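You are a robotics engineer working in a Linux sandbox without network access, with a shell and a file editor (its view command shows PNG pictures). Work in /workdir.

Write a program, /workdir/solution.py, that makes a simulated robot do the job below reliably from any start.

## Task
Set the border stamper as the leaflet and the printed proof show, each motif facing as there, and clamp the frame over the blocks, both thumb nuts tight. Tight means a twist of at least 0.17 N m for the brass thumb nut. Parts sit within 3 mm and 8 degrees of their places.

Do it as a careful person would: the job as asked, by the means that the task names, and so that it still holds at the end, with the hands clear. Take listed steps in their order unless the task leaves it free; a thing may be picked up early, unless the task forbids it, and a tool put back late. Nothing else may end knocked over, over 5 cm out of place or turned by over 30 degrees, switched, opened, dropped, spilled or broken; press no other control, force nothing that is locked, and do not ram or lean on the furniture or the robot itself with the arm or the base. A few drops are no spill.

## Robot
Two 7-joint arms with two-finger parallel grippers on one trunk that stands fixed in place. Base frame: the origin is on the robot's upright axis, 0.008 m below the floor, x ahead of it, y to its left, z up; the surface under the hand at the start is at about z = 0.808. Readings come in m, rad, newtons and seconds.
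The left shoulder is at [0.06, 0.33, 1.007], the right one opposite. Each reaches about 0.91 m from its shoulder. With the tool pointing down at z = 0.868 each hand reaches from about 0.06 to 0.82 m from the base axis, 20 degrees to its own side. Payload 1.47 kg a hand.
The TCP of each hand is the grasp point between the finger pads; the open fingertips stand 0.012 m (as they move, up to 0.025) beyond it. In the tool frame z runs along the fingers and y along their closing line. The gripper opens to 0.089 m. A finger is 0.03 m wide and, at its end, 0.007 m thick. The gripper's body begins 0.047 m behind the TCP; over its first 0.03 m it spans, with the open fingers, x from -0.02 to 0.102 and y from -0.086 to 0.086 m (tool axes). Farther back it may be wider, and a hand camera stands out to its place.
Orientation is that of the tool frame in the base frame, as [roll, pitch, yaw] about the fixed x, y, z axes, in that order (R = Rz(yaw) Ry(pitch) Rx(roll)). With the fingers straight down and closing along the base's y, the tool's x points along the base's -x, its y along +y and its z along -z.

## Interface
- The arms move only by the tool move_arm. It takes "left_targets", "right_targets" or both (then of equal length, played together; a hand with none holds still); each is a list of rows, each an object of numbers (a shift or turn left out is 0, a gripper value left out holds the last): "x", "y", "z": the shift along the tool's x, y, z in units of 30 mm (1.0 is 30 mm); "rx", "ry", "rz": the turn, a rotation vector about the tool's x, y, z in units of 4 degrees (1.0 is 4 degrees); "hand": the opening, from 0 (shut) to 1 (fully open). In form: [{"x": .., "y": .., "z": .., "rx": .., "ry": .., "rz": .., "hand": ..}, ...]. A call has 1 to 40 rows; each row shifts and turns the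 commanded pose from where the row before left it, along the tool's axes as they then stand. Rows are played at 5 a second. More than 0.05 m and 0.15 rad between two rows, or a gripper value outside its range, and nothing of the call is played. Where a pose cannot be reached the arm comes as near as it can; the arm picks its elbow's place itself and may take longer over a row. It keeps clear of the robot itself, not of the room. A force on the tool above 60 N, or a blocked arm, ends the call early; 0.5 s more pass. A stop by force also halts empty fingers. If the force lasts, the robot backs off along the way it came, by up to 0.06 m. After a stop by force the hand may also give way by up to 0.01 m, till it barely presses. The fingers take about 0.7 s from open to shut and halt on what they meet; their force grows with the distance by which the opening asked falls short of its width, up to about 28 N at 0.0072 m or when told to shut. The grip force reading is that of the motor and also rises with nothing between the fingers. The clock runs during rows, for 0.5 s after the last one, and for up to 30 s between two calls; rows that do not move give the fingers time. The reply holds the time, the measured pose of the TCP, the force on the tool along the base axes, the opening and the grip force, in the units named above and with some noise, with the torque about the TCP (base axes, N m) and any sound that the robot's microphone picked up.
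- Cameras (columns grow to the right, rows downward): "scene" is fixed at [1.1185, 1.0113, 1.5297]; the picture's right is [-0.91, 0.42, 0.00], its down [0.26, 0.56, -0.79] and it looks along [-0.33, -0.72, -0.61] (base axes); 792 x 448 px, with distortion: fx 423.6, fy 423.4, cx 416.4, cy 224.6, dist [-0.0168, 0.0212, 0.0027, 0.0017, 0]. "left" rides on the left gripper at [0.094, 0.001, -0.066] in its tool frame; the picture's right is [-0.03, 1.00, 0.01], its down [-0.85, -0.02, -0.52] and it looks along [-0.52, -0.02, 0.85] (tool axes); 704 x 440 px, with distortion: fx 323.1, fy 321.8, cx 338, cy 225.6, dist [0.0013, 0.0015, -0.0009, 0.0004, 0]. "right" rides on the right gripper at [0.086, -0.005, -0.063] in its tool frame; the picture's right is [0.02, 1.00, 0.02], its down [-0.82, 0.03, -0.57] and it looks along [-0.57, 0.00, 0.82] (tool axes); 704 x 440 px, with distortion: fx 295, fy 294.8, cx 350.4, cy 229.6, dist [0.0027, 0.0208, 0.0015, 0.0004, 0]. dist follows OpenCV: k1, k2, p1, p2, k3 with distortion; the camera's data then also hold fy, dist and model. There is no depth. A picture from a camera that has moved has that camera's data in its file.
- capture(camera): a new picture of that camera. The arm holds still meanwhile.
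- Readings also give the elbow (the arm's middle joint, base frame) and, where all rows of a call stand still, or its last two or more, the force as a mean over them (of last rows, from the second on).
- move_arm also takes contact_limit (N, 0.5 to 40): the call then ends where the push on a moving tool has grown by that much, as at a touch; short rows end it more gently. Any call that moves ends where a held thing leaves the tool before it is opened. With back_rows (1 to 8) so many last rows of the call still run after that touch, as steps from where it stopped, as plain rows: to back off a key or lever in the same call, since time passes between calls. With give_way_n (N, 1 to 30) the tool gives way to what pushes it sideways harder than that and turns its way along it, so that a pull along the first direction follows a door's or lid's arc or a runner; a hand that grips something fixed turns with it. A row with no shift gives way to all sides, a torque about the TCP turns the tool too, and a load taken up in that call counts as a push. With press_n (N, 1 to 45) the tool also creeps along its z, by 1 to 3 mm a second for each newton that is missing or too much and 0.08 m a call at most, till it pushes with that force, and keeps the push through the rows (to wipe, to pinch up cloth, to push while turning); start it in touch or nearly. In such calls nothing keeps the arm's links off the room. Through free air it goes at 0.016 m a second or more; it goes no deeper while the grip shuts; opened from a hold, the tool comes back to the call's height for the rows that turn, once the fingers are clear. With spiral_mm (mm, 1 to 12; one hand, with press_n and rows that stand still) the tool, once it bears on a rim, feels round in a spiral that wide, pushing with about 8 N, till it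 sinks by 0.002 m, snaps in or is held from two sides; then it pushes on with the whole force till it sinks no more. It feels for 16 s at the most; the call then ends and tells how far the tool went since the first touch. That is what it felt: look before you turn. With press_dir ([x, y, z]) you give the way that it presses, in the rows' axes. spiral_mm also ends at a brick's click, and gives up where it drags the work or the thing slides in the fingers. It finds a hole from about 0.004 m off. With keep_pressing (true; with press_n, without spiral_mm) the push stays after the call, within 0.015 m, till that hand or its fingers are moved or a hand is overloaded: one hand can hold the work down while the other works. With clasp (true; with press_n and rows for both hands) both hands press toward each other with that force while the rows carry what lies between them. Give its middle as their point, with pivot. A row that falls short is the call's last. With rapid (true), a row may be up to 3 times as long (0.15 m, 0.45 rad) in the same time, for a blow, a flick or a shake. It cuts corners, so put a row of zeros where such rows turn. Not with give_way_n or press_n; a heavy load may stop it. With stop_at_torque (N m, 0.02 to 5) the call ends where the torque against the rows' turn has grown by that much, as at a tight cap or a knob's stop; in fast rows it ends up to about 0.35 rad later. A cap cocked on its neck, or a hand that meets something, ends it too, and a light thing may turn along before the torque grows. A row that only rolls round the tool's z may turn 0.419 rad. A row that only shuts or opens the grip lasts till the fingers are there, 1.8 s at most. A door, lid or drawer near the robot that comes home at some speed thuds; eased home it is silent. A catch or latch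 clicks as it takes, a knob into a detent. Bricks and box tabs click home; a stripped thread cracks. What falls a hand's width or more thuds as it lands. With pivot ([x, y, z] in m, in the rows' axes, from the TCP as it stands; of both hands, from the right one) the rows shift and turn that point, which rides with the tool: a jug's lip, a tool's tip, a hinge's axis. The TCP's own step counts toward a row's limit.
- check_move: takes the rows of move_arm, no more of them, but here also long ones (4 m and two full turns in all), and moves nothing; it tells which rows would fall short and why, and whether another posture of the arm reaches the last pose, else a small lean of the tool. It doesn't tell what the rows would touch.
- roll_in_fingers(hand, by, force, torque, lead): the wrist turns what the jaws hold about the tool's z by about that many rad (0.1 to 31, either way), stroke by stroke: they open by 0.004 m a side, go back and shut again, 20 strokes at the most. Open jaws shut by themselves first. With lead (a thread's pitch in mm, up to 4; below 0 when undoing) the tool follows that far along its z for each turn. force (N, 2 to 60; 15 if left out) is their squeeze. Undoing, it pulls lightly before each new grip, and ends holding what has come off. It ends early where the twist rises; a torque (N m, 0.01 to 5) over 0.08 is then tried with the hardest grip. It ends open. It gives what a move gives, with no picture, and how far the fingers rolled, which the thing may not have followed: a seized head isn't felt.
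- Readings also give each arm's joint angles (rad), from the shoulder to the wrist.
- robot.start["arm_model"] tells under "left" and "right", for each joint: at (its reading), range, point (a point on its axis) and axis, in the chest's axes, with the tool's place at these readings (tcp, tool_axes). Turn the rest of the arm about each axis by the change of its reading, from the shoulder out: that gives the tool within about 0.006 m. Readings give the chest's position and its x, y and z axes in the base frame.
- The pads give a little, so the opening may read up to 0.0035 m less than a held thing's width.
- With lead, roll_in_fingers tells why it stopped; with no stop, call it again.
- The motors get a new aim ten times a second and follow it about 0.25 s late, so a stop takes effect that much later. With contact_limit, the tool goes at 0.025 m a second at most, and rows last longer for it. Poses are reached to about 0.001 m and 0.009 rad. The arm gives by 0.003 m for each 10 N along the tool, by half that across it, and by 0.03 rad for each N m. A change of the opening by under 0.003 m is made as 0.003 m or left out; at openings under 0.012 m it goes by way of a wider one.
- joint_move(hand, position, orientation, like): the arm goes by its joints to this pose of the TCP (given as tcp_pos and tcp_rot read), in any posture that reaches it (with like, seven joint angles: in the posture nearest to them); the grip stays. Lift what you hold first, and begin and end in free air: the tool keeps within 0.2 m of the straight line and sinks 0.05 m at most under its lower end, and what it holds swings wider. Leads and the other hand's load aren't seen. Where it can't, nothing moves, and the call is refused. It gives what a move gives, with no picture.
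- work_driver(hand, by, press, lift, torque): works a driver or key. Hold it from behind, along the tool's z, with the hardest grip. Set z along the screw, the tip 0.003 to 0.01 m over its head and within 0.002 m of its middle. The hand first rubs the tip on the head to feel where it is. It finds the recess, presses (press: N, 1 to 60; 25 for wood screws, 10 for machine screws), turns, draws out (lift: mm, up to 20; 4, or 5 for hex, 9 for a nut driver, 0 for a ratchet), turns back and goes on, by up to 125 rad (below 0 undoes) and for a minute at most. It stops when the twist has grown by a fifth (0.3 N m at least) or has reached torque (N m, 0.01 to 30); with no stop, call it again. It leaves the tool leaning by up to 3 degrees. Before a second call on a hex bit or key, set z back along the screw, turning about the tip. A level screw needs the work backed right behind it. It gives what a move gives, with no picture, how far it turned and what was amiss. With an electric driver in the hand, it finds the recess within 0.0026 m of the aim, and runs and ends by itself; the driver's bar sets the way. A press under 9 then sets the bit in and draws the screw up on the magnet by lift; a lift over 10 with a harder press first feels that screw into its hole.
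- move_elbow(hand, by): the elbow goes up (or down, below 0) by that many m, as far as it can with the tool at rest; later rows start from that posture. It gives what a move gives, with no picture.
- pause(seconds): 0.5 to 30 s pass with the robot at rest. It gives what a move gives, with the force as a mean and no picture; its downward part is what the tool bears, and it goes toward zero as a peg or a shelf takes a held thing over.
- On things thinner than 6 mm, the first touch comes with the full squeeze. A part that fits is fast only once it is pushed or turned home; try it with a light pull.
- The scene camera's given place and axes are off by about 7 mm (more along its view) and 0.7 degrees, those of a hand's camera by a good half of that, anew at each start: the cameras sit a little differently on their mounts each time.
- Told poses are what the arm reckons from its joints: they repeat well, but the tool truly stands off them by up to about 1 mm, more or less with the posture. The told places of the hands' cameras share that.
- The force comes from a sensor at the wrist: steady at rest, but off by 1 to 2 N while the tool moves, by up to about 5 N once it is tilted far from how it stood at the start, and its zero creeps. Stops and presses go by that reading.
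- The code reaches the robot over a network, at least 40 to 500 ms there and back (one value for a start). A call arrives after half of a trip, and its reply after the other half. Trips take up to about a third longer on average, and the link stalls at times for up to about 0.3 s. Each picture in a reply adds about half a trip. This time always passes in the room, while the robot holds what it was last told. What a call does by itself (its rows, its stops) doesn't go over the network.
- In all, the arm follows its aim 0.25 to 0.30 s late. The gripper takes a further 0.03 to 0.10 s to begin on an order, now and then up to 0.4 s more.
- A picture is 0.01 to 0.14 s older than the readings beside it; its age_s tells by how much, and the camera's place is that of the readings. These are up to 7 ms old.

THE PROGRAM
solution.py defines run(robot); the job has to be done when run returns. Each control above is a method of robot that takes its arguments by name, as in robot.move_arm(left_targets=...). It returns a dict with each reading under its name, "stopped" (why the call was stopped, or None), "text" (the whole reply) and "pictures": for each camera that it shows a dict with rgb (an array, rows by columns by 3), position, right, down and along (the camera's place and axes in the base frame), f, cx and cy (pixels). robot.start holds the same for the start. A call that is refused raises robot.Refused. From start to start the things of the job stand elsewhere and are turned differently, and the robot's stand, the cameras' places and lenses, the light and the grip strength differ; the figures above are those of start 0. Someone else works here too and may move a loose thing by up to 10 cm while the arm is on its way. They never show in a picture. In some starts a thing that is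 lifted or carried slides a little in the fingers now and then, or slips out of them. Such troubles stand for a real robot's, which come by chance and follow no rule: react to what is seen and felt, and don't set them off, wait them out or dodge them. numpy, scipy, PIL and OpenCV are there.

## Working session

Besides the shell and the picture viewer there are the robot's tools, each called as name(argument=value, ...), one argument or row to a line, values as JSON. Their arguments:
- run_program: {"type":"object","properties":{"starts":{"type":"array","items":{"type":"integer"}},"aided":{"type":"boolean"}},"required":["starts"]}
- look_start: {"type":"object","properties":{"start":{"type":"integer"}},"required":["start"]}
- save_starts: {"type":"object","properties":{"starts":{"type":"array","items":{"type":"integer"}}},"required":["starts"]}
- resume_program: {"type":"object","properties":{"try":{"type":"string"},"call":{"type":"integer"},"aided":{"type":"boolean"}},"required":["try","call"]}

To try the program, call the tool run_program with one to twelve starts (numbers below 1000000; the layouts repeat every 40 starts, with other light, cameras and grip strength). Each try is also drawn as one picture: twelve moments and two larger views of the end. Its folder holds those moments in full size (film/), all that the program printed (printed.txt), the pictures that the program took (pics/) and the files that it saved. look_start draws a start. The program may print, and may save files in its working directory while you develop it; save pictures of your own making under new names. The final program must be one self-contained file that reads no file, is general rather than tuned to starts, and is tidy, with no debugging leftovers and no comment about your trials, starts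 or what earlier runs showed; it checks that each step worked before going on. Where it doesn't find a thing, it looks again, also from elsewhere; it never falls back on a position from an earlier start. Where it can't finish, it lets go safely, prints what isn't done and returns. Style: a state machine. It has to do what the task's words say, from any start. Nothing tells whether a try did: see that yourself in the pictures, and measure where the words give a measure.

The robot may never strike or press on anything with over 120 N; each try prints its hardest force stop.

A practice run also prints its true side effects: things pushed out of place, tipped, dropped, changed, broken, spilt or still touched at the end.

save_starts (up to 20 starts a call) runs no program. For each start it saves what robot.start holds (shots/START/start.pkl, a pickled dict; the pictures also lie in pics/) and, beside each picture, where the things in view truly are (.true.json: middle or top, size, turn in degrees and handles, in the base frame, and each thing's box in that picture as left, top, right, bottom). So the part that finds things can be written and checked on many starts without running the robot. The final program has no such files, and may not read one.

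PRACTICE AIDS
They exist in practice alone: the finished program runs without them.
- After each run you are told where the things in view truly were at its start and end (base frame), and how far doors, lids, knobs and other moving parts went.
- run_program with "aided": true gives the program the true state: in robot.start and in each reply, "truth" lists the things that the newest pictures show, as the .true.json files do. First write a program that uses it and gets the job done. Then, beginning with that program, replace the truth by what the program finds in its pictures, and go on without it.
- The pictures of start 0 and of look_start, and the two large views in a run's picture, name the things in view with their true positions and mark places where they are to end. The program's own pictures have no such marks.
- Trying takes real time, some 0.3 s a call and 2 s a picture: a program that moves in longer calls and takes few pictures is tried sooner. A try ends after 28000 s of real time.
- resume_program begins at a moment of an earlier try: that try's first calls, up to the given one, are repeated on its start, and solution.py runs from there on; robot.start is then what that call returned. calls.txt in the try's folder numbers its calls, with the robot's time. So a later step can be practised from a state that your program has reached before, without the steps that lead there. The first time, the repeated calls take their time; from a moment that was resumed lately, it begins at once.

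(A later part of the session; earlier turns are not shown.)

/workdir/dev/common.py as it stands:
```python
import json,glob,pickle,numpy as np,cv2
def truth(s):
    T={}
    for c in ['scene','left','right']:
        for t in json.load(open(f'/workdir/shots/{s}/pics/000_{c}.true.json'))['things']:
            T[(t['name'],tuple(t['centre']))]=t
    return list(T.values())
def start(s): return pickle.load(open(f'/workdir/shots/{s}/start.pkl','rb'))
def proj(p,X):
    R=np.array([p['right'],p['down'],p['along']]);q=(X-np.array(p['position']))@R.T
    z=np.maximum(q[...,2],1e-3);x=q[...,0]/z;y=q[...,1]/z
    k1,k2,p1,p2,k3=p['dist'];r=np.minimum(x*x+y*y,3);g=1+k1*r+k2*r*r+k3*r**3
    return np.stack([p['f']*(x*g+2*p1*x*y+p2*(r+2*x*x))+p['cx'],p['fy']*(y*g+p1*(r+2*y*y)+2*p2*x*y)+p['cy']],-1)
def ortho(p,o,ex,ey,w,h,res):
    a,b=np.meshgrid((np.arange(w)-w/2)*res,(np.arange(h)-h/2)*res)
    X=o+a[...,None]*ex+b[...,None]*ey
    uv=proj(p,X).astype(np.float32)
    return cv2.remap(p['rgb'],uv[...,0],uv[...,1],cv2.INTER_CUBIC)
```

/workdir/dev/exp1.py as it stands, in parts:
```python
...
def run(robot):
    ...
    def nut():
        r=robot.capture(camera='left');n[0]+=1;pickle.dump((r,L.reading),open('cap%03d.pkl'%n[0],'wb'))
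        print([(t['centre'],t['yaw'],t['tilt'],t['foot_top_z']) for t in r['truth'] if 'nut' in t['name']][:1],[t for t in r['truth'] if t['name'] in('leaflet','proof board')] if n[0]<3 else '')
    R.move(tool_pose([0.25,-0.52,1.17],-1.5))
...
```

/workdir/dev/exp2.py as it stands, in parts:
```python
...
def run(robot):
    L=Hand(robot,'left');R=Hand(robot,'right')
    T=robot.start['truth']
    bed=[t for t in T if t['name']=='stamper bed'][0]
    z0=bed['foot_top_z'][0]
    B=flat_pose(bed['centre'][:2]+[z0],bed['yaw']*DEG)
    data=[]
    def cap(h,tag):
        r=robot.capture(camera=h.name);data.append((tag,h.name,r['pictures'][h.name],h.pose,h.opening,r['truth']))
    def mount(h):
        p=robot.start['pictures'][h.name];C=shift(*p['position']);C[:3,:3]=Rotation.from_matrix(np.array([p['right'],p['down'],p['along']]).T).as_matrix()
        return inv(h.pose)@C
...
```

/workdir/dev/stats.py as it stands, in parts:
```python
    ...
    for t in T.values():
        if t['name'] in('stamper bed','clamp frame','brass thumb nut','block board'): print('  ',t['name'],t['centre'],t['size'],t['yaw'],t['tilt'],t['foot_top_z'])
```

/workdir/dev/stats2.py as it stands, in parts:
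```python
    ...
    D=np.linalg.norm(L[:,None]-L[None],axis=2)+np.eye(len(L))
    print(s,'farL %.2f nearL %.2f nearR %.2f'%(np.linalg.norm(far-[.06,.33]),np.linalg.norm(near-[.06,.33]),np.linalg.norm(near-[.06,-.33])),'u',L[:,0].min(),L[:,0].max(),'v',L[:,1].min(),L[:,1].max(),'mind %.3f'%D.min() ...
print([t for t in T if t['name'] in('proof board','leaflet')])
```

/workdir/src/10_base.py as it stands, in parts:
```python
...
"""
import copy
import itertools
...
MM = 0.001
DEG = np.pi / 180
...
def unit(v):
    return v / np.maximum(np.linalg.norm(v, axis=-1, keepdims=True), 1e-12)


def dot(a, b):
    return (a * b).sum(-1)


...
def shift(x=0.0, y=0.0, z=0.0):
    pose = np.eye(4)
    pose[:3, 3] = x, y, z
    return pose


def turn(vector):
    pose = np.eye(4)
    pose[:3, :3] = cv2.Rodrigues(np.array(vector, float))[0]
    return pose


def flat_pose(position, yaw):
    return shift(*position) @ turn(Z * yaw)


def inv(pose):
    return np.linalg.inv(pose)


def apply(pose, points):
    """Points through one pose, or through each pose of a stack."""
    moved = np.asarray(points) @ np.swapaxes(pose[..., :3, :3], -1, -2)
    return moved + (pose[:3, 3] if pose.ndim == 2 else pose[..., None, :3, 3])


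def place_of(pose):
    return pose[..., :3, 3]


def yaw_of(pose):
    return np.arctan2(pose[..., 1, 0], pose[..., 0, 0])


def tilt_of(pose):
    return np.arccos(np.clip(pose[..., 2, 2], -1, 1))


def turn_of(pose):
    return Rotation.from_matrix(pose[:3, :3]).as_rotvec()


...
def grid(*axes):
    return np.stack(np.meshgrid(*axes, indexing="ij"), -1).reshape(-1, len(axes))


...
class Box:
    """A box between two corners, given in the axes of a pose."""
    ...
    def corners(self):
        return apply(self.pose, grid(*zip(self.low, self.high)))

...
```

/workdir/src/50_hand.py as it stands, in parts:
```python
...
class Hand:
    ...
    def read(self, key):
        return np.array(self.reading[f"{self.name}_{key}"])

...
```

View /workdir/view/a.png

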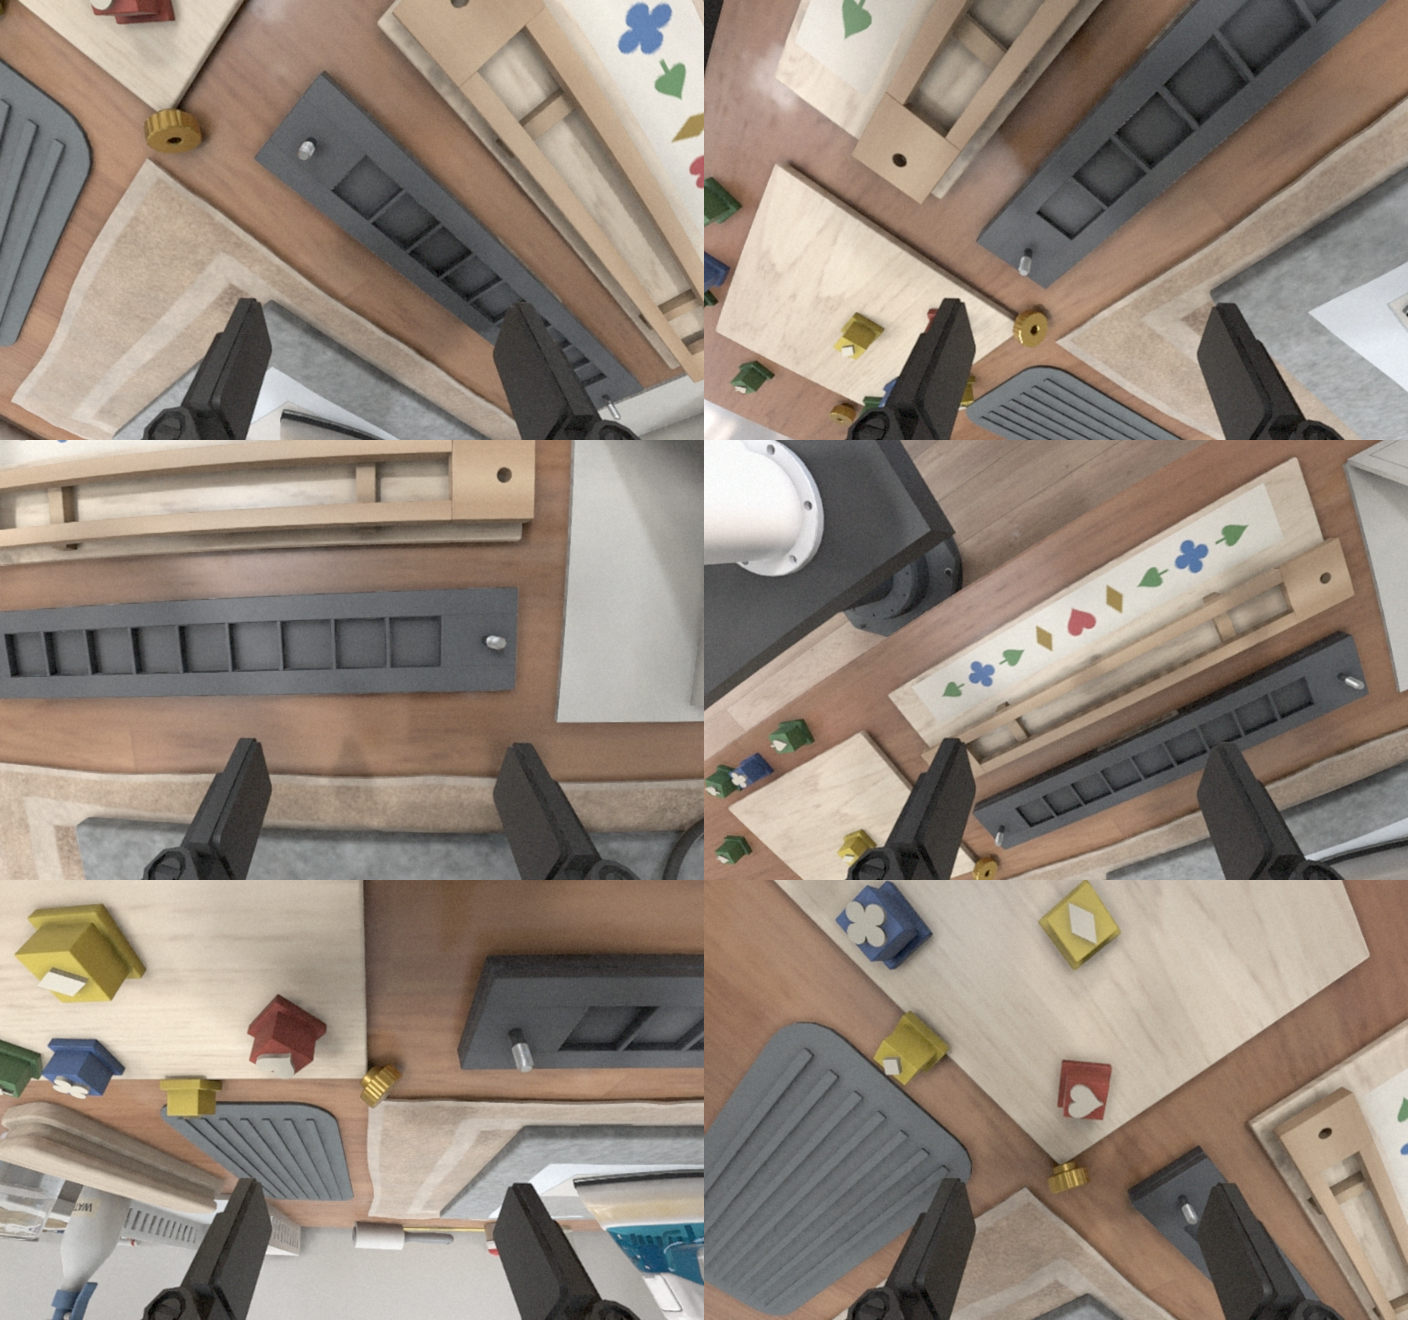

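```bash
cd /workdir; cat > src/20_shapes.py <<'E'
# ---------------------------------------------------------------- the things of the job

def circle(radius, x=0.0, y=0.0, count=24):
    angles = np.linspace(0, 2 * np.pi, count, endpoint=False)
    return np.c_[np.cos(angles), np.sin(angles)] * radius / np.cos(np.pi / count) + (x, y)


def rectangle(length, width, x=0.0, y=0.0):
    return np.array([(1, 1), (-1, 1), (-1, -1), (1, -1)]) * (length / 2, width / 2) + (x, y)


def raised(outline, z):
    return np.c_[outline, np.full(len(outline), z)]


def blocked(points, rays, normals, offsets):
    """Which of the segments from the points along the rays pass through a convex solid."""
    rate = rays @ normals.T + 1e-12
    reach = (offsets - 0.2 * MM - points @ normals.T) / rate
    return np.where(rate < 0, reach, 0).max(-1) < np.where(rate > 0, reach, 1).min(-1)


class Shape:
    """The edges by which a thing is seen, and the solids that it is made of."""
    SIGHTS = unit(grid(*[np.arange(-6.0, 7)] * 3))

    def __init__(self, spacing, middle=0.0):
        self.spacing, self.middle = spacing, Z * middle
        self.points, self.ways, self.bulges = np.zeros((3, 0, 3))
        self.solids, self.boxes = [], []

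    def line(self, path, bulge=(0, 0, 0)):
        """An edge; with a bulge, a line that shows only as the side of a round body."""
        steps = np.diff(path, axis=0)
        ends = np.cumsum(np.linalg.norm(steps, axis=1))
        count = max(int(round(ends[-1] / self.spacing)), 1)
        along = (np.arange(count) + 0.5) * ends[-1] / count
        leg = np.searchsorted(ends, along)
        ways = unit(steps)[leg]
        self.points = np.r_[self.points, np.asarray(path)[leg + 1] - ways * (ends[leg] - along)[:, None]]
        self.ways = np.r_[self.ways, ways]
        self.bulges = np.r_[self.bulges, np.tile(bulge, (count, 1))]
        return self

    def rim(self, outline, z):
        ring = raised(np.r_[outline, outline[:1]], z)
        for path in zip(ring, ring[1:]) if len(outline) == 4 else [ring]:
            self.line(path)
        return self

    def solid(self, outline, bottom, top):
        normals = np.cross(unit(raised(np.roll(outline, -1, 0) - outline, 0)), Z)
        self.solids.append((np.r_[normals, [Z, -Z]], np.r_[dot(normals, raised(outline, 0)), top, -bottom]))
        self.boxes.append(Box(np.eye(4), np.r_[outline.min(0), bottom], np.r_[outline.max(0), top]))
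        return self

    def walls(self, outline, bottom, top):
        for corner in outline:
            bulge = np.r_[unit(corner - outline.mean(0)), 0] * (len(outline) > 4)
            self.line([np.r_[corner, bottom], np.r_[corner, top]], bulge)
        return self.rim(outline, bottom).rim(outline, top)

    def prism(self, outline, bottom, top):
        return self.walls(outline, bottom, top).solid(outline, bottom, top)

    @functools.cached_property
    def _sight_table(self):
        seen = abs(self.SIGHTS @ self.ways.T) < 0.95
        seen &= abs(unit(self.SIGHTS * (1, 1, 0)) @ self.bulges.T) < 0.131
        for solid in self.solids:
            seen &= ~np.array([blocked(self.points, sight, *solid) for sight in self.SIGHTS])
        return seen

    def shown(self, rays):
        """Which edge samples the thing itself leaves in sight along the rays."""
        index = (np.rint(unit(rays) * 6).astype(int) + 6) @ (169, 13, 1)
        return self._sight_table[index, np.arange(len(self.points))]


BED_LENGTH, BED_WIDTH, BED_TOP = 350 * MM, 56 * MM, 16 * MM
POCKETS, POCKET_FLOOR = np.arange(-4, 5) * 30 * MM, 12 * MM
STUDS, STUD_TOP = (-158 * MM, 158 * MM), 35 * MM
FLANGE, FLANGE_TOP, BODY, BODY_TOP, BLOCK_TOP = 26 * MM, 5 * MM, 20 * MM, 21.5 * MM, 23 * MM
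FRAME_LENGTH, FRAME_WIDTH, FRAME_TOP = 346 * MM, 42 * MM, 8 * MM
NUT, COLLAR_TOP, NUT_TOP = 26 * MM, 5 * MM, 15 * MM
BOARD_TOP, REST_TOP = 8 * MM, 16 * MM
PROOF_LENGTH, PROOF_WIDTH = 350 * MM, 105 * MM


def motif_outlines():
    t = np.linspace(0, 2 * np.pi, 72, endpoint=False)
    heart = np.c_[16 * np.sin(t) ** 3, 13 * np.cos(t) - 5 * np.cos(2 * t) - 2 * np.cos(3 * t) - np.cos(4 * t) + 2.5]
    off = (t + np.pi / 4) % (np.pi / 2) - np.pi / 4
    petals = 5.3 * np.cos(off) + np.sqrt(3.9 ** 2 - (5.3 * np.sin(off)) ** 2)
    half_leaf = np.array([(9, 0.1), (4.5, 2.9), (1, 4.9), (-1.3, 5.6), (-3.2, 4.6), (-3.9, 1), (-9, 1)])
    return {"heart": heart * (0.54, 0.57) * MM,
            "flower": np.c_[np.cos(t), np.sin(t)] * petals[:, None] * MM,
            "leaf": np.r_[half_leaf, half_leaf[::-1] * (1, -1)] * MM,
            "diamond": np.array([(5.1, 0), (0, 9.2), (-5.1, 0), (0, -9.2)]) * MM}


def block_shape(motif):
    shape = Shape(2.5 * MM, 11 * MM).prism(rectangle(FLANGE, FLANGE), 0, FLANGE_TOP)
    return shape.prism(rectangle(BODY, BODY), FLANGE_TOP, BODY_TOP).rim(motif, BLOCK_TOP)


def nut_shape():
    shape = Shape(2 * MM, 9 * MM).prism(circle(7 * MM), 0, COLLAR_TOP).prism(circle(NUT / 2), COLLAR_TOP, NUT_TOP)
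    return shape.rim(circle(3.5 * MM), NUT_TOP).rim(circle(3.5 * MM), 0)


def bed_shape():
    shape = Shape(6 * MM, BED_TOP).prism(rectangle(BED_LENGTH, BED_WIDTH), 2 * MM, BED_TOP)
    for x in POCKETS:
        shape.rim(rectangle(27.8 * MM, 27.8 * MM, x), BED_TOP)
    for x in STUDS:
        shape.prism(circle(3 * MM, x), BED_TOP, STUD_TOP)
    return shape


def frame_shape():
    shape = Shape(5 * MM, 4 * MM).walls(rectangle(FRAME_LENGTH, FRAME_WIDTH), 0, FRAME_TOP)
    shape.walls(rectangle(266 * MM, 22 * MM), 0, FRAME_TOP)
    for side, x in zip((-1, 1), STUDS):
        shape.solid(rectangle(FRAME_LENGTH, 10 * MM, y=side * 16 * MM), 0, FRAME_TOP)
        shape.solid(rectangle(40 * MM, FRAME_WIDTH, side * 153 * MM), 0, FRAME_TOP)
        shape.rim(circle(3.5 * MM, x), FRAME_TOP)
    return shape


MOTIFS = motif_outlines()
SHAPES = {kind: block_shape(motif) for kind, motif in MOTIFS.items()}
SHAPES.update(nut=nut_shape(), bed=bed_shape(), frame=frame_shape())


E
cat > src/30_view.py <<'E'
# ---------------------------------------------------------------- pictures, and fitting shapes to them

def blur(image, sigma):
    return cv2.GaussianBlur(image, (0, 0), sigma)


class View:
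    """A picture, freed of distortion, with the pose of its camera and the fingers that stand in it."""

    def __init__(self, picture, camera, fingers=()):
        self.camera, self.fingers = camera, list(fingers)
        self.focal, self.centre = np.array([picture["f"], picture["fy"]]), np.array([picture["cx"], picture["cy"]])
        lens = np.r_[np.c_[np.diag(self.focal), self.centre], [Z]]
        size = picture["rgb"].shape[1::-1]
        source = cv2.initUndistortRectifyMap(lens, np.array(picture["dist"]), None, lens, size, cv2.CV_32FC2)[0]
        self.image = cv2.remap(np.float32(picture["rgb"]) / 255, source, None, cv2.INTER_CUBIC,
                               borderMode=cv2.BORDER_REPLICATE).clip(0, 1)
        self.framed = np.float32(((source > 3) & (source < np.subtract(size, 4))).all(-1))
        self.free = self.framed.copy()
        for box in self.fingers:
            outline = cv2.convexHull(np.int32(self.project(box.corners())))
            cv2.fillConvexPoly(self.free, outline, 0)
            cv2.polylines(self.free, [outline], True, 0, 7)
        self.field = edge_field(self.image)
        self._blurred = {0: self.field}

    def project(self, points):
        local = apply(inv(self.camera), points)
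        return local[..., :2] / np.maximum(local[..., 2:], 0.005) * self.focal + self.centre

    def ground(self, pixels, z):
        """The points at height z that the pixels show."""
        rays = raised((np.atleast_2d(pixels) - self.centre) / self.focal, 1) @ self.camera[:3, :3].T
        return place_of(self.camera) + rays * (z - self.camera[2, 3]) / np.minimum(rays[:, 2:], -1e-3)

    @staticmethod
    def sample(layer, pixels):
        spots = np.float32(pixels).clip(-9, 9999).reshape(len(np.atleast_2d(pixels)), -1, 2)
        return cv2.remap(layer, spots, None, cv2.INTER_LINEAR).reshape(pixels.shape[:-1] + layer.shape[2:])

    def shows(self, points, hiders=()):
        """Which points are in the picture and behind neither the fingers nor the other boxes."""
        seen = self.sample(self.framed, self.project(points)) > 0.9
        for box in self.fingers + list(hiders):
            local, eye = apply(inv(box.pose), points), apply(inv(box.pose), place_of(self.camera))
            seen &= ~blocked(local, eye - local, np.r_[np.eye(3), -np.eye(3)], np.r_[box.high, -box.low])
        return seen

    def edges(self, shape, poses):
        """Pixels and normals of a shape's edge samples, and which of them the shape leaves in sight."""
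        local = inv(self.camera) @ poses
        points, ways = apply(local, shape.points), shape.ways @ np.swapaxes(local[..., :3, :3], -1, -2)
        flat = points[..., :2] / np.maximum(points[..., 2:], 0.005)
        normals = unit(ways[..., :2] - flat * ways[..., 2:])[..., ::-1] * (1, -1)
        return flat * self.focal + self.centre, normals, shape.shown(-points @ local[..., :3, :3])

    def agreement(self, pixels, normals, sigma=0):
        """From 1 where the picture has an edge with that normal to -1 where it has one across it."""
        if sigma not in self._blurred:
            self._blurred[sigma] = blur(self.field, sigma)
        return dot(self.sample(self._blurred[sigma], pixels), doubled(normals))


def doubled(normals):
    """Directions by twice their angle, so that opposite ones are the same."""
    x, y = normals[..., 0], normals[..., 1]
    return np.stack([x * x - y * y, 2 * x * y], -1)


def channels(image):
    """Brightness and two colour differences, which are weighted up."""
    return image @ np.float32([[0.33, 0.33, 0.33], [1, -1, 0], [0.5, 0.5, -1]]).T


def edge_field(image):
    """The doubled normal of the edge at each pixel, as long as the edge stands out from those around."""
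    down, across = np.gradient(blur(channels(np.sqrt(image + 0.03)), 0.7), axis=(0, 1))
    strength = (across ** 2 + down ** 2).sum(-1)
    around = 0.5 * strength + blur(strength, 2.0) + 0.006 ** 2
    return doubled(np.stack([across, down], -1)).sum(2) / around[..., None]


def score(shape, poses, views, sigma=0, hiders=()):
    """How well the pictures bear out the shape's edges, at one pose or at each of a stack of nearby ones."""
    total, count = 0.0, 1e-6
    points = apply(poses.reshape(-1, 4, 4)[0], shape.points)
    for view in views:
        pixels, normals, seen = view.edges(shape, poses)
        seen = seen & view.shows(points, hiders)
        total = total + (view.agreement(pixels, normals, sigma) * seen).sum(-1)
        count = count + seen.sum(-1)
    return total / np.maximum(count, 0.25 * len(shape.points))


def nudged(poses, steps, middle):
    """Poses shifted along their own axes and turned about a point of theirs, by six numbers each."""
    steps = np.atleast_2d(steps)
    moves = np.tile(np.eye(4), (len(steps), 1, 1))
    moves[:, :3, :3] = Rotation.from_rotvec(steps[:, 3:]).as_matrix()
    moves[:, :3, 3] = steps[:, :3] + middle - moves[:, :3, :3] @ middle
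    return poses @ moves


def search(shape, seeds, views, spread, hiders=(), sigmas=(3, 2, 2, 1.4, 1, 1, 0, 0)):
    """The best pose near the seeds, by keeping the best of ever finer random steps."""
    chance = np.random.default_rng(0)
    poses = np.array(seeds).reshape(-1, 4, 4)
    for level, sigma in enumerate(sigmas):
        parents = poses[np.arange(max(300, 2 * len(poses))) % len(poses)]
        steps = chance.normal(size=(len(parents), 6)) * spread * 0.68 ** level
        poses = np.r_[poses, nudged(parents, steps, shape.middle)]
        poses = poses[np.argsort(-score(shape, poses, views, sigma, hiders))[:40 // (level + 1)]]
    return poses[0]


def edge_offsets(view, pixels, normals, reach):
    """How far along its normal the nearest clear edge lies from each pixel, and how clear it is."""
    steps = np.arange(-reach - 1, reach + 1.1, 0.5)
    spots = pixels[:, None] + steps[:, None] * normals[:, None]
    along = normals[:, None, ::-1] * (1, -1)
    profile = channels(sum(view.sample(view.image, spots + side * along) for side in (-1, 0, 1)) / 3)
    slope = np.linalg.norm(ndimage.gaussian_filter1d(profile, 1.0, axis=1, order=1, mode="nearest"), axis=-1)
    before, here, after = slope[:, :-2], slope[:, 1:-1], slope[:, 2:]
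    merit = np.sqrt(here) * (here >= np.maximum(before, after)) * np.exp(-(steps[1:-1] / reach) ** 2)
    best = np.arange(len(pixels)), merit.argmax(1)
    fine = (after - before)[best] / np.maximum((2 * here - before - after)[best], 1e-9) / 4
    offsets = steps[1:-1][best[1]] + fine.clip(-0.5, 0.5)
    clear = view.agreement(pixels + offsets[:, None] * normals, normals).clip(0, 1)
    return offsets, clear ** 2 * (merit[best] > 0)


def refine(shape, pose, views, spread, hiders=(), expected=None, reaches=(3, 2.5, 2, 1.5, 1.5, 1.5)):
    """Draws the shape's edges onto those in the pictures; spread tells how far it may be off the expected pose."""
    expected = pose if expected is None else expected
    trust = 1 / np.maximum(spread, 1e-6) ** 2
    for reach in reaches:
        off = shift(*-shape.middle) @ inv(expected) @ pose @ shift(*shape.middle)
        matrix, pull = np.diag(trust), -trust * np.r_[place_of(off), turn_of(off)]
        probes = apply(nudged(pose, np.eye(6) * 1e-5, shape.middle), shape.points)
        for view in views:
            pixels, normals, seen = view.edges(shape, pose)
            seen &= view.shows(probes[0], hiders)
            if seen.any():
                offsets, weights = edge_offsets(view, pixels[seen], normals[seen], reach)
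                slopes = dot(view.project(probes[:, seen]) - pixels[seen], normals[seen]) / 1e-5
                weighted = slopes * weights / (1 + (2 * offsets / reach) ** 2)
                matrix, pull = matrix + weighted @ slopes.T, pull + weighted @ offsets
        pose = nudged(pose, np.linalg.solve(matrix, pull), shape.middle)[0]
    return pose


def leeway(across=0.0, up=0.0, tilt=0.0, spin=0.0):
    """How far a pose may be off, in millimetres and degrees."""
    return np.array([across * MM, across * MM, up * MM, tilt * DEG, tilt * DEG, spin * DEG])


E
sed -i 's/^import copy$/import functools/' src/10_base.py
cat > dev/lib.py <<'E'
import glob,pickle,time,sys,json
from common import truth,start
for _f in sorted(glob.glob('/workdir/src/*.py')): exec(compile(open(_f).read(),_f,'exec'))
np.set_printoptions(precision=4,suppress=True,linewidth=170)
def told(p):
    C=shift(*p['position']);C[:3,:3]=Rotation.from_matrix(np.array([p['right'],p['down'],p['along']]).T).as_matrix();return C
KIND={'green leaf block':'leaf','blue flower block':'flower','yellow diamond block':'diamond','red heart block':'heart','brass thumb nut':'nut','stamper bed':'bed','clamp frame':'frame','proof board':'proof','block board':'board'}
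def tpose(t): return flat_pose(np.array(t['centre'])-Z*t['size'][2]/2,t['yaw']*DEG)
def draw(view,items,centre=None,half=(40,40),k=5,hiders=()):
    c=np.rint(view.project(centre)).astype(int) if centre is not None else np.array([352,220])
    o=c-half
    M=np.array([[k,0,-o[0]*k],[0,k,-o[1]*k]],float)
    im=cv2.warpAffine((255*view.image**.7).astype(np.uint8),M,(int(2*half[0]*k),int(2*half[1]*k)),flags=cv2.INTER_CUBIC)[...,::-1].copy()
    for sh,pose in items:
        px,n,seen=view.edges(sh,pose);seen&=view.shows(apply(pose,sh.points),hiders)
        for p in px[seen]: cv2.circle(im,tuple(np.rint((p-o)*k*4).astype(int)),4 if k>1.5 else 2,(255,0,255),-1,cv2.LINE_AA,2)
    return im
def sheet(ims,cols,name='/workdir/view/a.png'):
    h=max(i.shape[0] for i in ims);w=max(i.shape[1] for i in ims)
    ims=[np.pad(i,((0,h-i.shape[0]),(0,w-i.shape[1]),(0,0))) for i in ims]
    while len(ims)%cols: ims.append(ims[0]*0)
    cv2.imwrite(name,np.vstack([np.hstack(ims[i:i+cols]) for i in range(0,len(ims),cols)]))
def show(P): return f"({P[0,3]*1e3:.1f} {P[1,3]*1e3:.1f} {P[2,3]*1e3:.1f} yaw {yaw_of(P)/DEG:.1f} tilt {tilt_of(P)/DEG:.1f})"
E
cd dev; cat > t.py <<'E'
from lib import *
P=pickle.load(open('P25.pkl','rb'));V=[View(p,told(p)) for p in P]
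for v in V: v.framed[285:,130:290]=0;v.framed[285:,480:650]=0
T=[t for t in truth(25) if t['name'] in KIND]
ims=[];out=[]
for t in T:
    k=KIND[t['name']]
    if k not in SHAPES: continue
    t0=time.time();sh=SHAPES[k];p=tpose(t)
    vs=[v for v in V if v.shows(place_of(p)[None]).all()];vs=sorted(vs,key=lambda v:np.linalg.norm(place_of(v.camera)-place_of(p)))[:8]
    if not vs or t['tilt']>5: continue
    q=refine(sh,p,vs,leeway(3,3,0,5));out.append((k,q))
    print(k,len(vs),show(p),show(q),score(sh,q,vs).round(2),round(time.time()-t0,2))
    if k in('bed','frame'): ims+=[draw(v,[(sh,q)],apply(q,[.145,0,0.01]),(58,58),3) for v in (V[1],V[16 if k=='bed' else 19])]
    elif t['centre'][0]>.38: ims+=[draw(v,[(sh,q)],apply(q,sh.middle),(43,43),4) for v in vs[:3:2]]
sheet(ims,4);pickle.dump(out,open('fit25.pkl','wb'))
E
timeout 300 python t.py
```

```text
bed 8 (425.0 547.0 799.5 yaw -88.0 tilt 0.0) (425.0 547.3 798.5 yaw -87.9 tilt 0.0) 0.81 1.1
leaf 7 (335.0 51.0 799.5 yaw 65.0 tilt 0.0) (335.1 50.4 799.1 yaw 65.5 tilt 0.0) 0.61 0.27
flower 3 (265.0 180.0 799.5 yaw 178.0 tilt 0.0) (264.7 179.5 799.0 yaw 177.8 tilt 0.0) 0.56 0.25
leaf 3 (260.0 135.0 799.5 yaw -133.0 tilt 0.0) (259.5 132.8 797.7 yaw -132.4 tilt 0.0) 0.41 0.02
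diamond 8 (389.0 229.0 807.5 yaw 179.0 tilt 0.0) (388.9 229.5 808.1 yaw 179.1 tilt 0.0) 0.63 0.27
heart 8 (433.0 291.0 807.5 yaw -135.0 tilt 0.0) (433.6 290.9 808.0 yaw -135.0 tilt 0.0) 0.59 0.29
leaf 5 (256.0 257.0 799.5 yaw 72.0 tilt 0.0) (256.0 257.1 799.3 yaw 71.9 tilt 0.0) 0.57 0.03
flower 8 (453.0 175.0 807.5 yaw -94.0 tilt 0.0) (453.2 175.3 807.9 yaw -93.8 tilt 0.0) 0.61 0.06
leaf 8 (453.0 126.0 807.5 yaw -133.0 tilt 0.0) (452.7 126.1 808.0 yaw -132.7 tilt 0.0) 0.67 0.05
frame 8 (341.0 550.0 815.0 yaw -89.0 tilt 0.0) (340.9 549.9 815.1 yaw -88.7 tilt 0.0) 0.64 1.05
nut 8 (434.0 65.0 799.5 yaw 14.0 tilt 0.0) (434.4 64.4 798.2 yaw 20.8 tilt 0.0) 0.64 0.42
```

View /workdir/view/a.png

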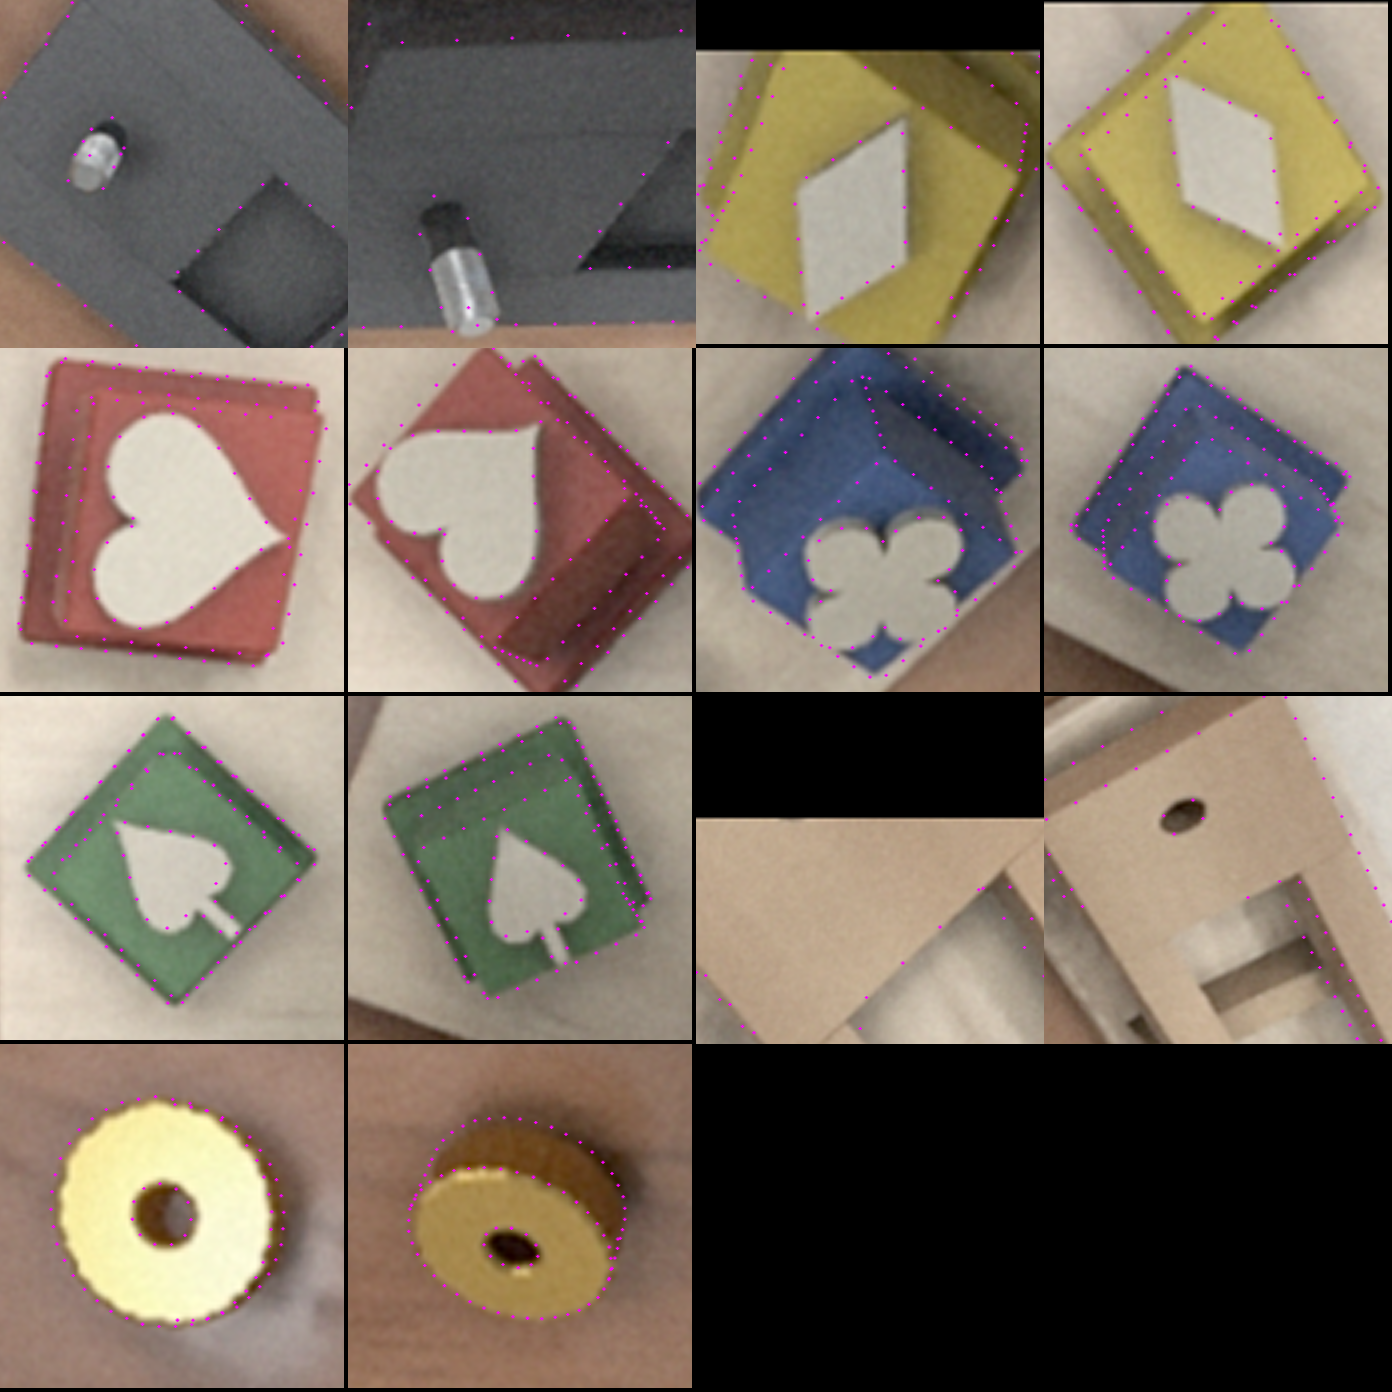

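```bash
cd /workdir/dev; cat > dims.py <<'E'
from lib import *
P=pickle.load(open('P25.pkl','rb'));V=[View(p,told(p)) for p in P]
for v in V: v.framed[285:,130:290]=0;v.framed[285:,480:650]=0
F=pickle.load(open('fit25.pkl','rb'))
eq=lambda a,b:abs(a-b)<2e-5
def fields(k,p):
    x,y,z=p.T;m=np.maximum(abs(x),abs(y));r=np.hypot(x,y);xy=p*(1,1,0);f={}
    zf=lambda mask:mask[:,None]*Z
    if k in MOTIFS:
        f=dict(fl=eq(m,FLANGE/2)[:,None]*xy/FLANGE,bo=eq(m,BODY/2)[:,None]*xy/BODY,z0=zf(eq(z,0)),ft=zf(eq(z,FLANGE_TOP)),bt=zf(eq(z,BODY_TOP)))
        t=eq(z,BLOCK_TOP)[:,None];f.update(mx=t*X,my=t*Y,sx=t*p*X/.009,sy=t*p*Y/.009)
    if k=='nut': f=dict(d=(r>.012)[:,None]*xy/NUT,h=(r<.004)[:,None]*xy/.007,ct=zf(eq(z,COLLAR_TOP)),c=((r>.005)&(r<.01))[:,None]*xy/.014)
    if k=='bed':
        o=eq(abs(x),.175)|eq(abs(y),.028);s=~o&(abs(x)>.15);k_=~o&~s
        f=dict(l=o[:,None]*p*X/.35,w=o[:,None]*p*Y/.056,zb=zf(z<.005),zo=zf(o&(z>.01)),st=zf(s&eq(z,STUD_TOP)),sx=s[:,None]*np.sign(p)*X,pw=k_[:,None]*p*Y/.0278,pl=k_[:,None]*((p+.015)%.03-.015)*X/.0278,pitch=k_[:,None]*p*X/.12)
    if k=='frame':
        o=eq(abs(x),.173)|eq(abs(y),.021);s=~o&(abs(x)>.15);k_=~o&~s
        f=dict(l=o[:,None]*p*X/.346,w=o[:,None]*p*Y/.042,zb=zf(z<.001),hx=s[:,None]*np.sign(p)*X,hd=s[:,None]*(xy-np.sign(p)*X*.158)/.007,sw=k_[:,None]*p*Y/.022,sl=k_[:,None]*p*X/.266)
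    return f
nut=SHAPES['nut'];vs=[V[i] for i in (1,14,15,16,17,20)]
seeds=[shift(.478,.333,.811)@turn(Z*a)@turn(Y*.9)@shift(z=-.0075) for a in np.arange(0,6.28,.3)]
F.append(('nut',search(nut,seeds,vs,leeway(2,2,10,0))))
for k,q in F:
    sh=SHAPES[k];p0=sh.points.copy();f=fields(k,p0);D=np.array(list(f.values()));x=np.zeros(len(D));sh._sight_table
    vs=[v for v in V if np.linalg.norm(place_of(v.camera)-place_of(q))<(.24 if len(p0)<300 or k=='nut' else .33) and v.shows(place_of(q)[None]).all()]
    if len(vs)<3: continue
    for reach in (3,3,2.5,2.5,2,2,1.5,1.5,1.5):
        sh.points=p0+np.tensordot(x,D,1)
        pr=np.r_[apply(nudged(q,np.eye(6)*1e-5,sh.middle),sh.points),apply(q,sh.points+D*1e-5)]
        H=np.eye(len(pr))/.003**2;g=0
        for v in vs:
            px,n,seen=v.edges(sh,q);seen&=v.shows(pr[0])
            o,w=edge_offsets(v,px[seen],n[seen],reach);J=dot(v.project(pr[:,seen])-px[seen],n[seen])/1e-5;W=J*w/(1+(2*o/reach)**2);H=H+W@J.T;g=g+W@o
        d=np.linalg.solve(H,g);q=nudged(q,d[:6],sh.middle)[0];x+=d[6:]
    print(k,len(vs),show(q),score(sh,q,vs).round(2),{a:round(b*1e3,2) for a,b in zip(f,x.tolist())})
    sh.points=p0
E
timeout 300 python dims.py
```

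```text
bed 10 (424.9 547.3 798.5 yaw -87.9 tilt 0.4) 0.83 {'l': -0.66, 'w': -0.09, 'zb': 0.72, 'zo': -0.11, 'st': -1.28, 'sx': 0.23, 'pw': 0.18, 'pl': 0.01, 'pitch': -0.04}
diamond 18 (388.9 229.5 808.1 yaw 179.1 tilt 0.4) 0.7 {'fl': -0.11, 'bo': -0.28, 'z0': 0.17, 'ft': 0.08, 'bt': -1.1, 'mx': -0.02, 'my': -0.09, 'sx': -0.07, 'sy': -0.03}
heart 15 (433.6 290.8 808.1 yaw -135.0 tilt 0.3) 0.64 {'fl': -0.2, 'bo': -0.33, 'z0': 0.28, 'ft': 0.19, 'bt': -1.05, 'mx': -0.08, 'my': -0.16, 'sx': -0.13, 'sy': 0.08}
flower 16 (453.1 175.3 808.1 yaw -93.8 tilt 0.1) 0.63 {'fl': -0.15, 'bo': -0.3, 'z0': 0.26, 'ft': -0.01, 'bt': -1.1, 'mx': 0.0, 'my': 0.02, 'sx': -0.16, 'sy': -0.11}
leaf 11 (452.6 126.1 808.2 yaw -132.7 tilt 0.2) 0.71 {'fl': -0.07, 'bo': -0.29, 'z0': 0.32, 'ft': -0.04, 'bt': -1.11, 'mx': -0.63, 'my': -0.05, 'sx': 0.34, 'sy': 0.22}
frame 12 (341.0 549.6 814.7 yaw -88.6 tilt 0.1) 0.76 {'l': -0.13, 'w': -0.22, 'zb': 0.34, 'hx': -0.0, 'hd': 0.14, 'sw': 1.24, 'sl': -0.76}
nut 9 (434.5 65.0 798.4 yaw 20.9 tilt 1.1) 0.74 {'d': -1.29, 'h': -0.14, 'ct': 0.67, 'c': 0.0}
nut 11 (476.3 327.3 806.1 yaw 68.9 tilt 51.3) 0.55 {'d': -0.87, 'h': -0.52, 'ct': 0.5, 'c': -0.31}
```

```bash
cd /workdir; python - <<'E'
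import re
s=open('src/20_shapes.py').read()
s=s.replace("350 * MM, 56 * MM, 16 * MM","350 * MM, 56 * MM, 15 * MM").replace("30 * MM, 12 * MM","30 * MM, 11 * MM").replace("21.5 * MM, 23","20.5 * MM, 23").replace("26 * MM, 5 * MM, 15 * MM","25 * MM, 5 * MM, 14.5 * MM")
s=s.replace("[(9, 0.1), (4.5, 2.9), (1, 4.9), (-1.3, 5.6), (-3.2, 4.6), (-3.9, 1), (-9, 1)]","[(8.8, 0.1), (0.4, 5), (-1.9, 5.7), (-3.9, 4.7), (-4.8, 2.8), (-4.3, 1), (-9, 1)]")
s=s.replace("rectangle(27.8 * MM, 27.8 * MM, x)","rectangle(28 * MM, 28 * MM, x)").replace("rectangle(266 * MM, 22 * MM)","rectangle(265 * MM, 23 * MM)").replace("10 * MM, y=side * 16 * MM","9.5 * MM, y=side * 16.25 * MM")
s=s.replace("circle(3 * MM, x), BED_TOP, STUD_TOP)","circle(3 * MM, x), BED_TOP, STUD_TOP - 2 * MM)")
open('src/20_shapes.py','w').write(s)
E
cd dev; cat > t.py <<'E'
from lib import *
P=pickle.load(open('P25.pkl','rb'));st=start(25)
def tool(st,h): return shift(*st[h+'_tcp_pos'])@turn(Rotation.from_euler('xyz',st[h+'_tcp_rot']).as_rotvec())
x=np.load('cal25.npy')
M=inv(tool(st,'left'))@told(st['pictures']['left'])@shift(*x[:3])@turn(x[3:6]);print(M)
p=dict(P[0]);p['rgb']=np.mean([q['rgb'] for q in P],0);v=View(p,M)
ims=[]
for s in (-1,1):
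    # picture of the pad plane, 10 px per mm
    g=grid(np.arange(25,-45,-.1),np.arange(-35,35,.1))*MM
    px=v.project(np.c_[g[:,1],np.full(len(g),s*.0444),g[:,0]]).reshape(700,700,2)
    im=(255*v.sample(v.image,px)**.5).astype(np.uint8)[...,::-1].copy();im[::50,::2]=(0,255,255);im[::2,::50]=(0,255,255);im[250]=im[:,350]=(0,0,255);ims.append(im)
for s in (-1,1):
    g=grid(np.arange(25,-45,-.1),np.arange(-35,35,.1))*MM
    px=v.project(np.c_[np.full(len(g),.014),s*.0444+g[:,1],g[:,0]]).reshape(700,700,2)
    im=(255*v.sample(v.image,px)**.5).astype(np.uint8)[...,::-1].copy();im[::50,::2]=(0,255,255);im[::2,::50]=(0,255,255);im[250]=im[:,350]=(0,0,255);ims.append(im)
sheet(ims,2)
E
timeout 300 python t.py
```

```text
[[-0.0229 -0.8584 -0.5125  0.0965]
 [ 0.9986  0.0053 -0.0534 -0.0042]
 [ 0.0485 -0.513   0.857  -0.068 ]
 [ 0.      0.      0.      1.    ]]
```

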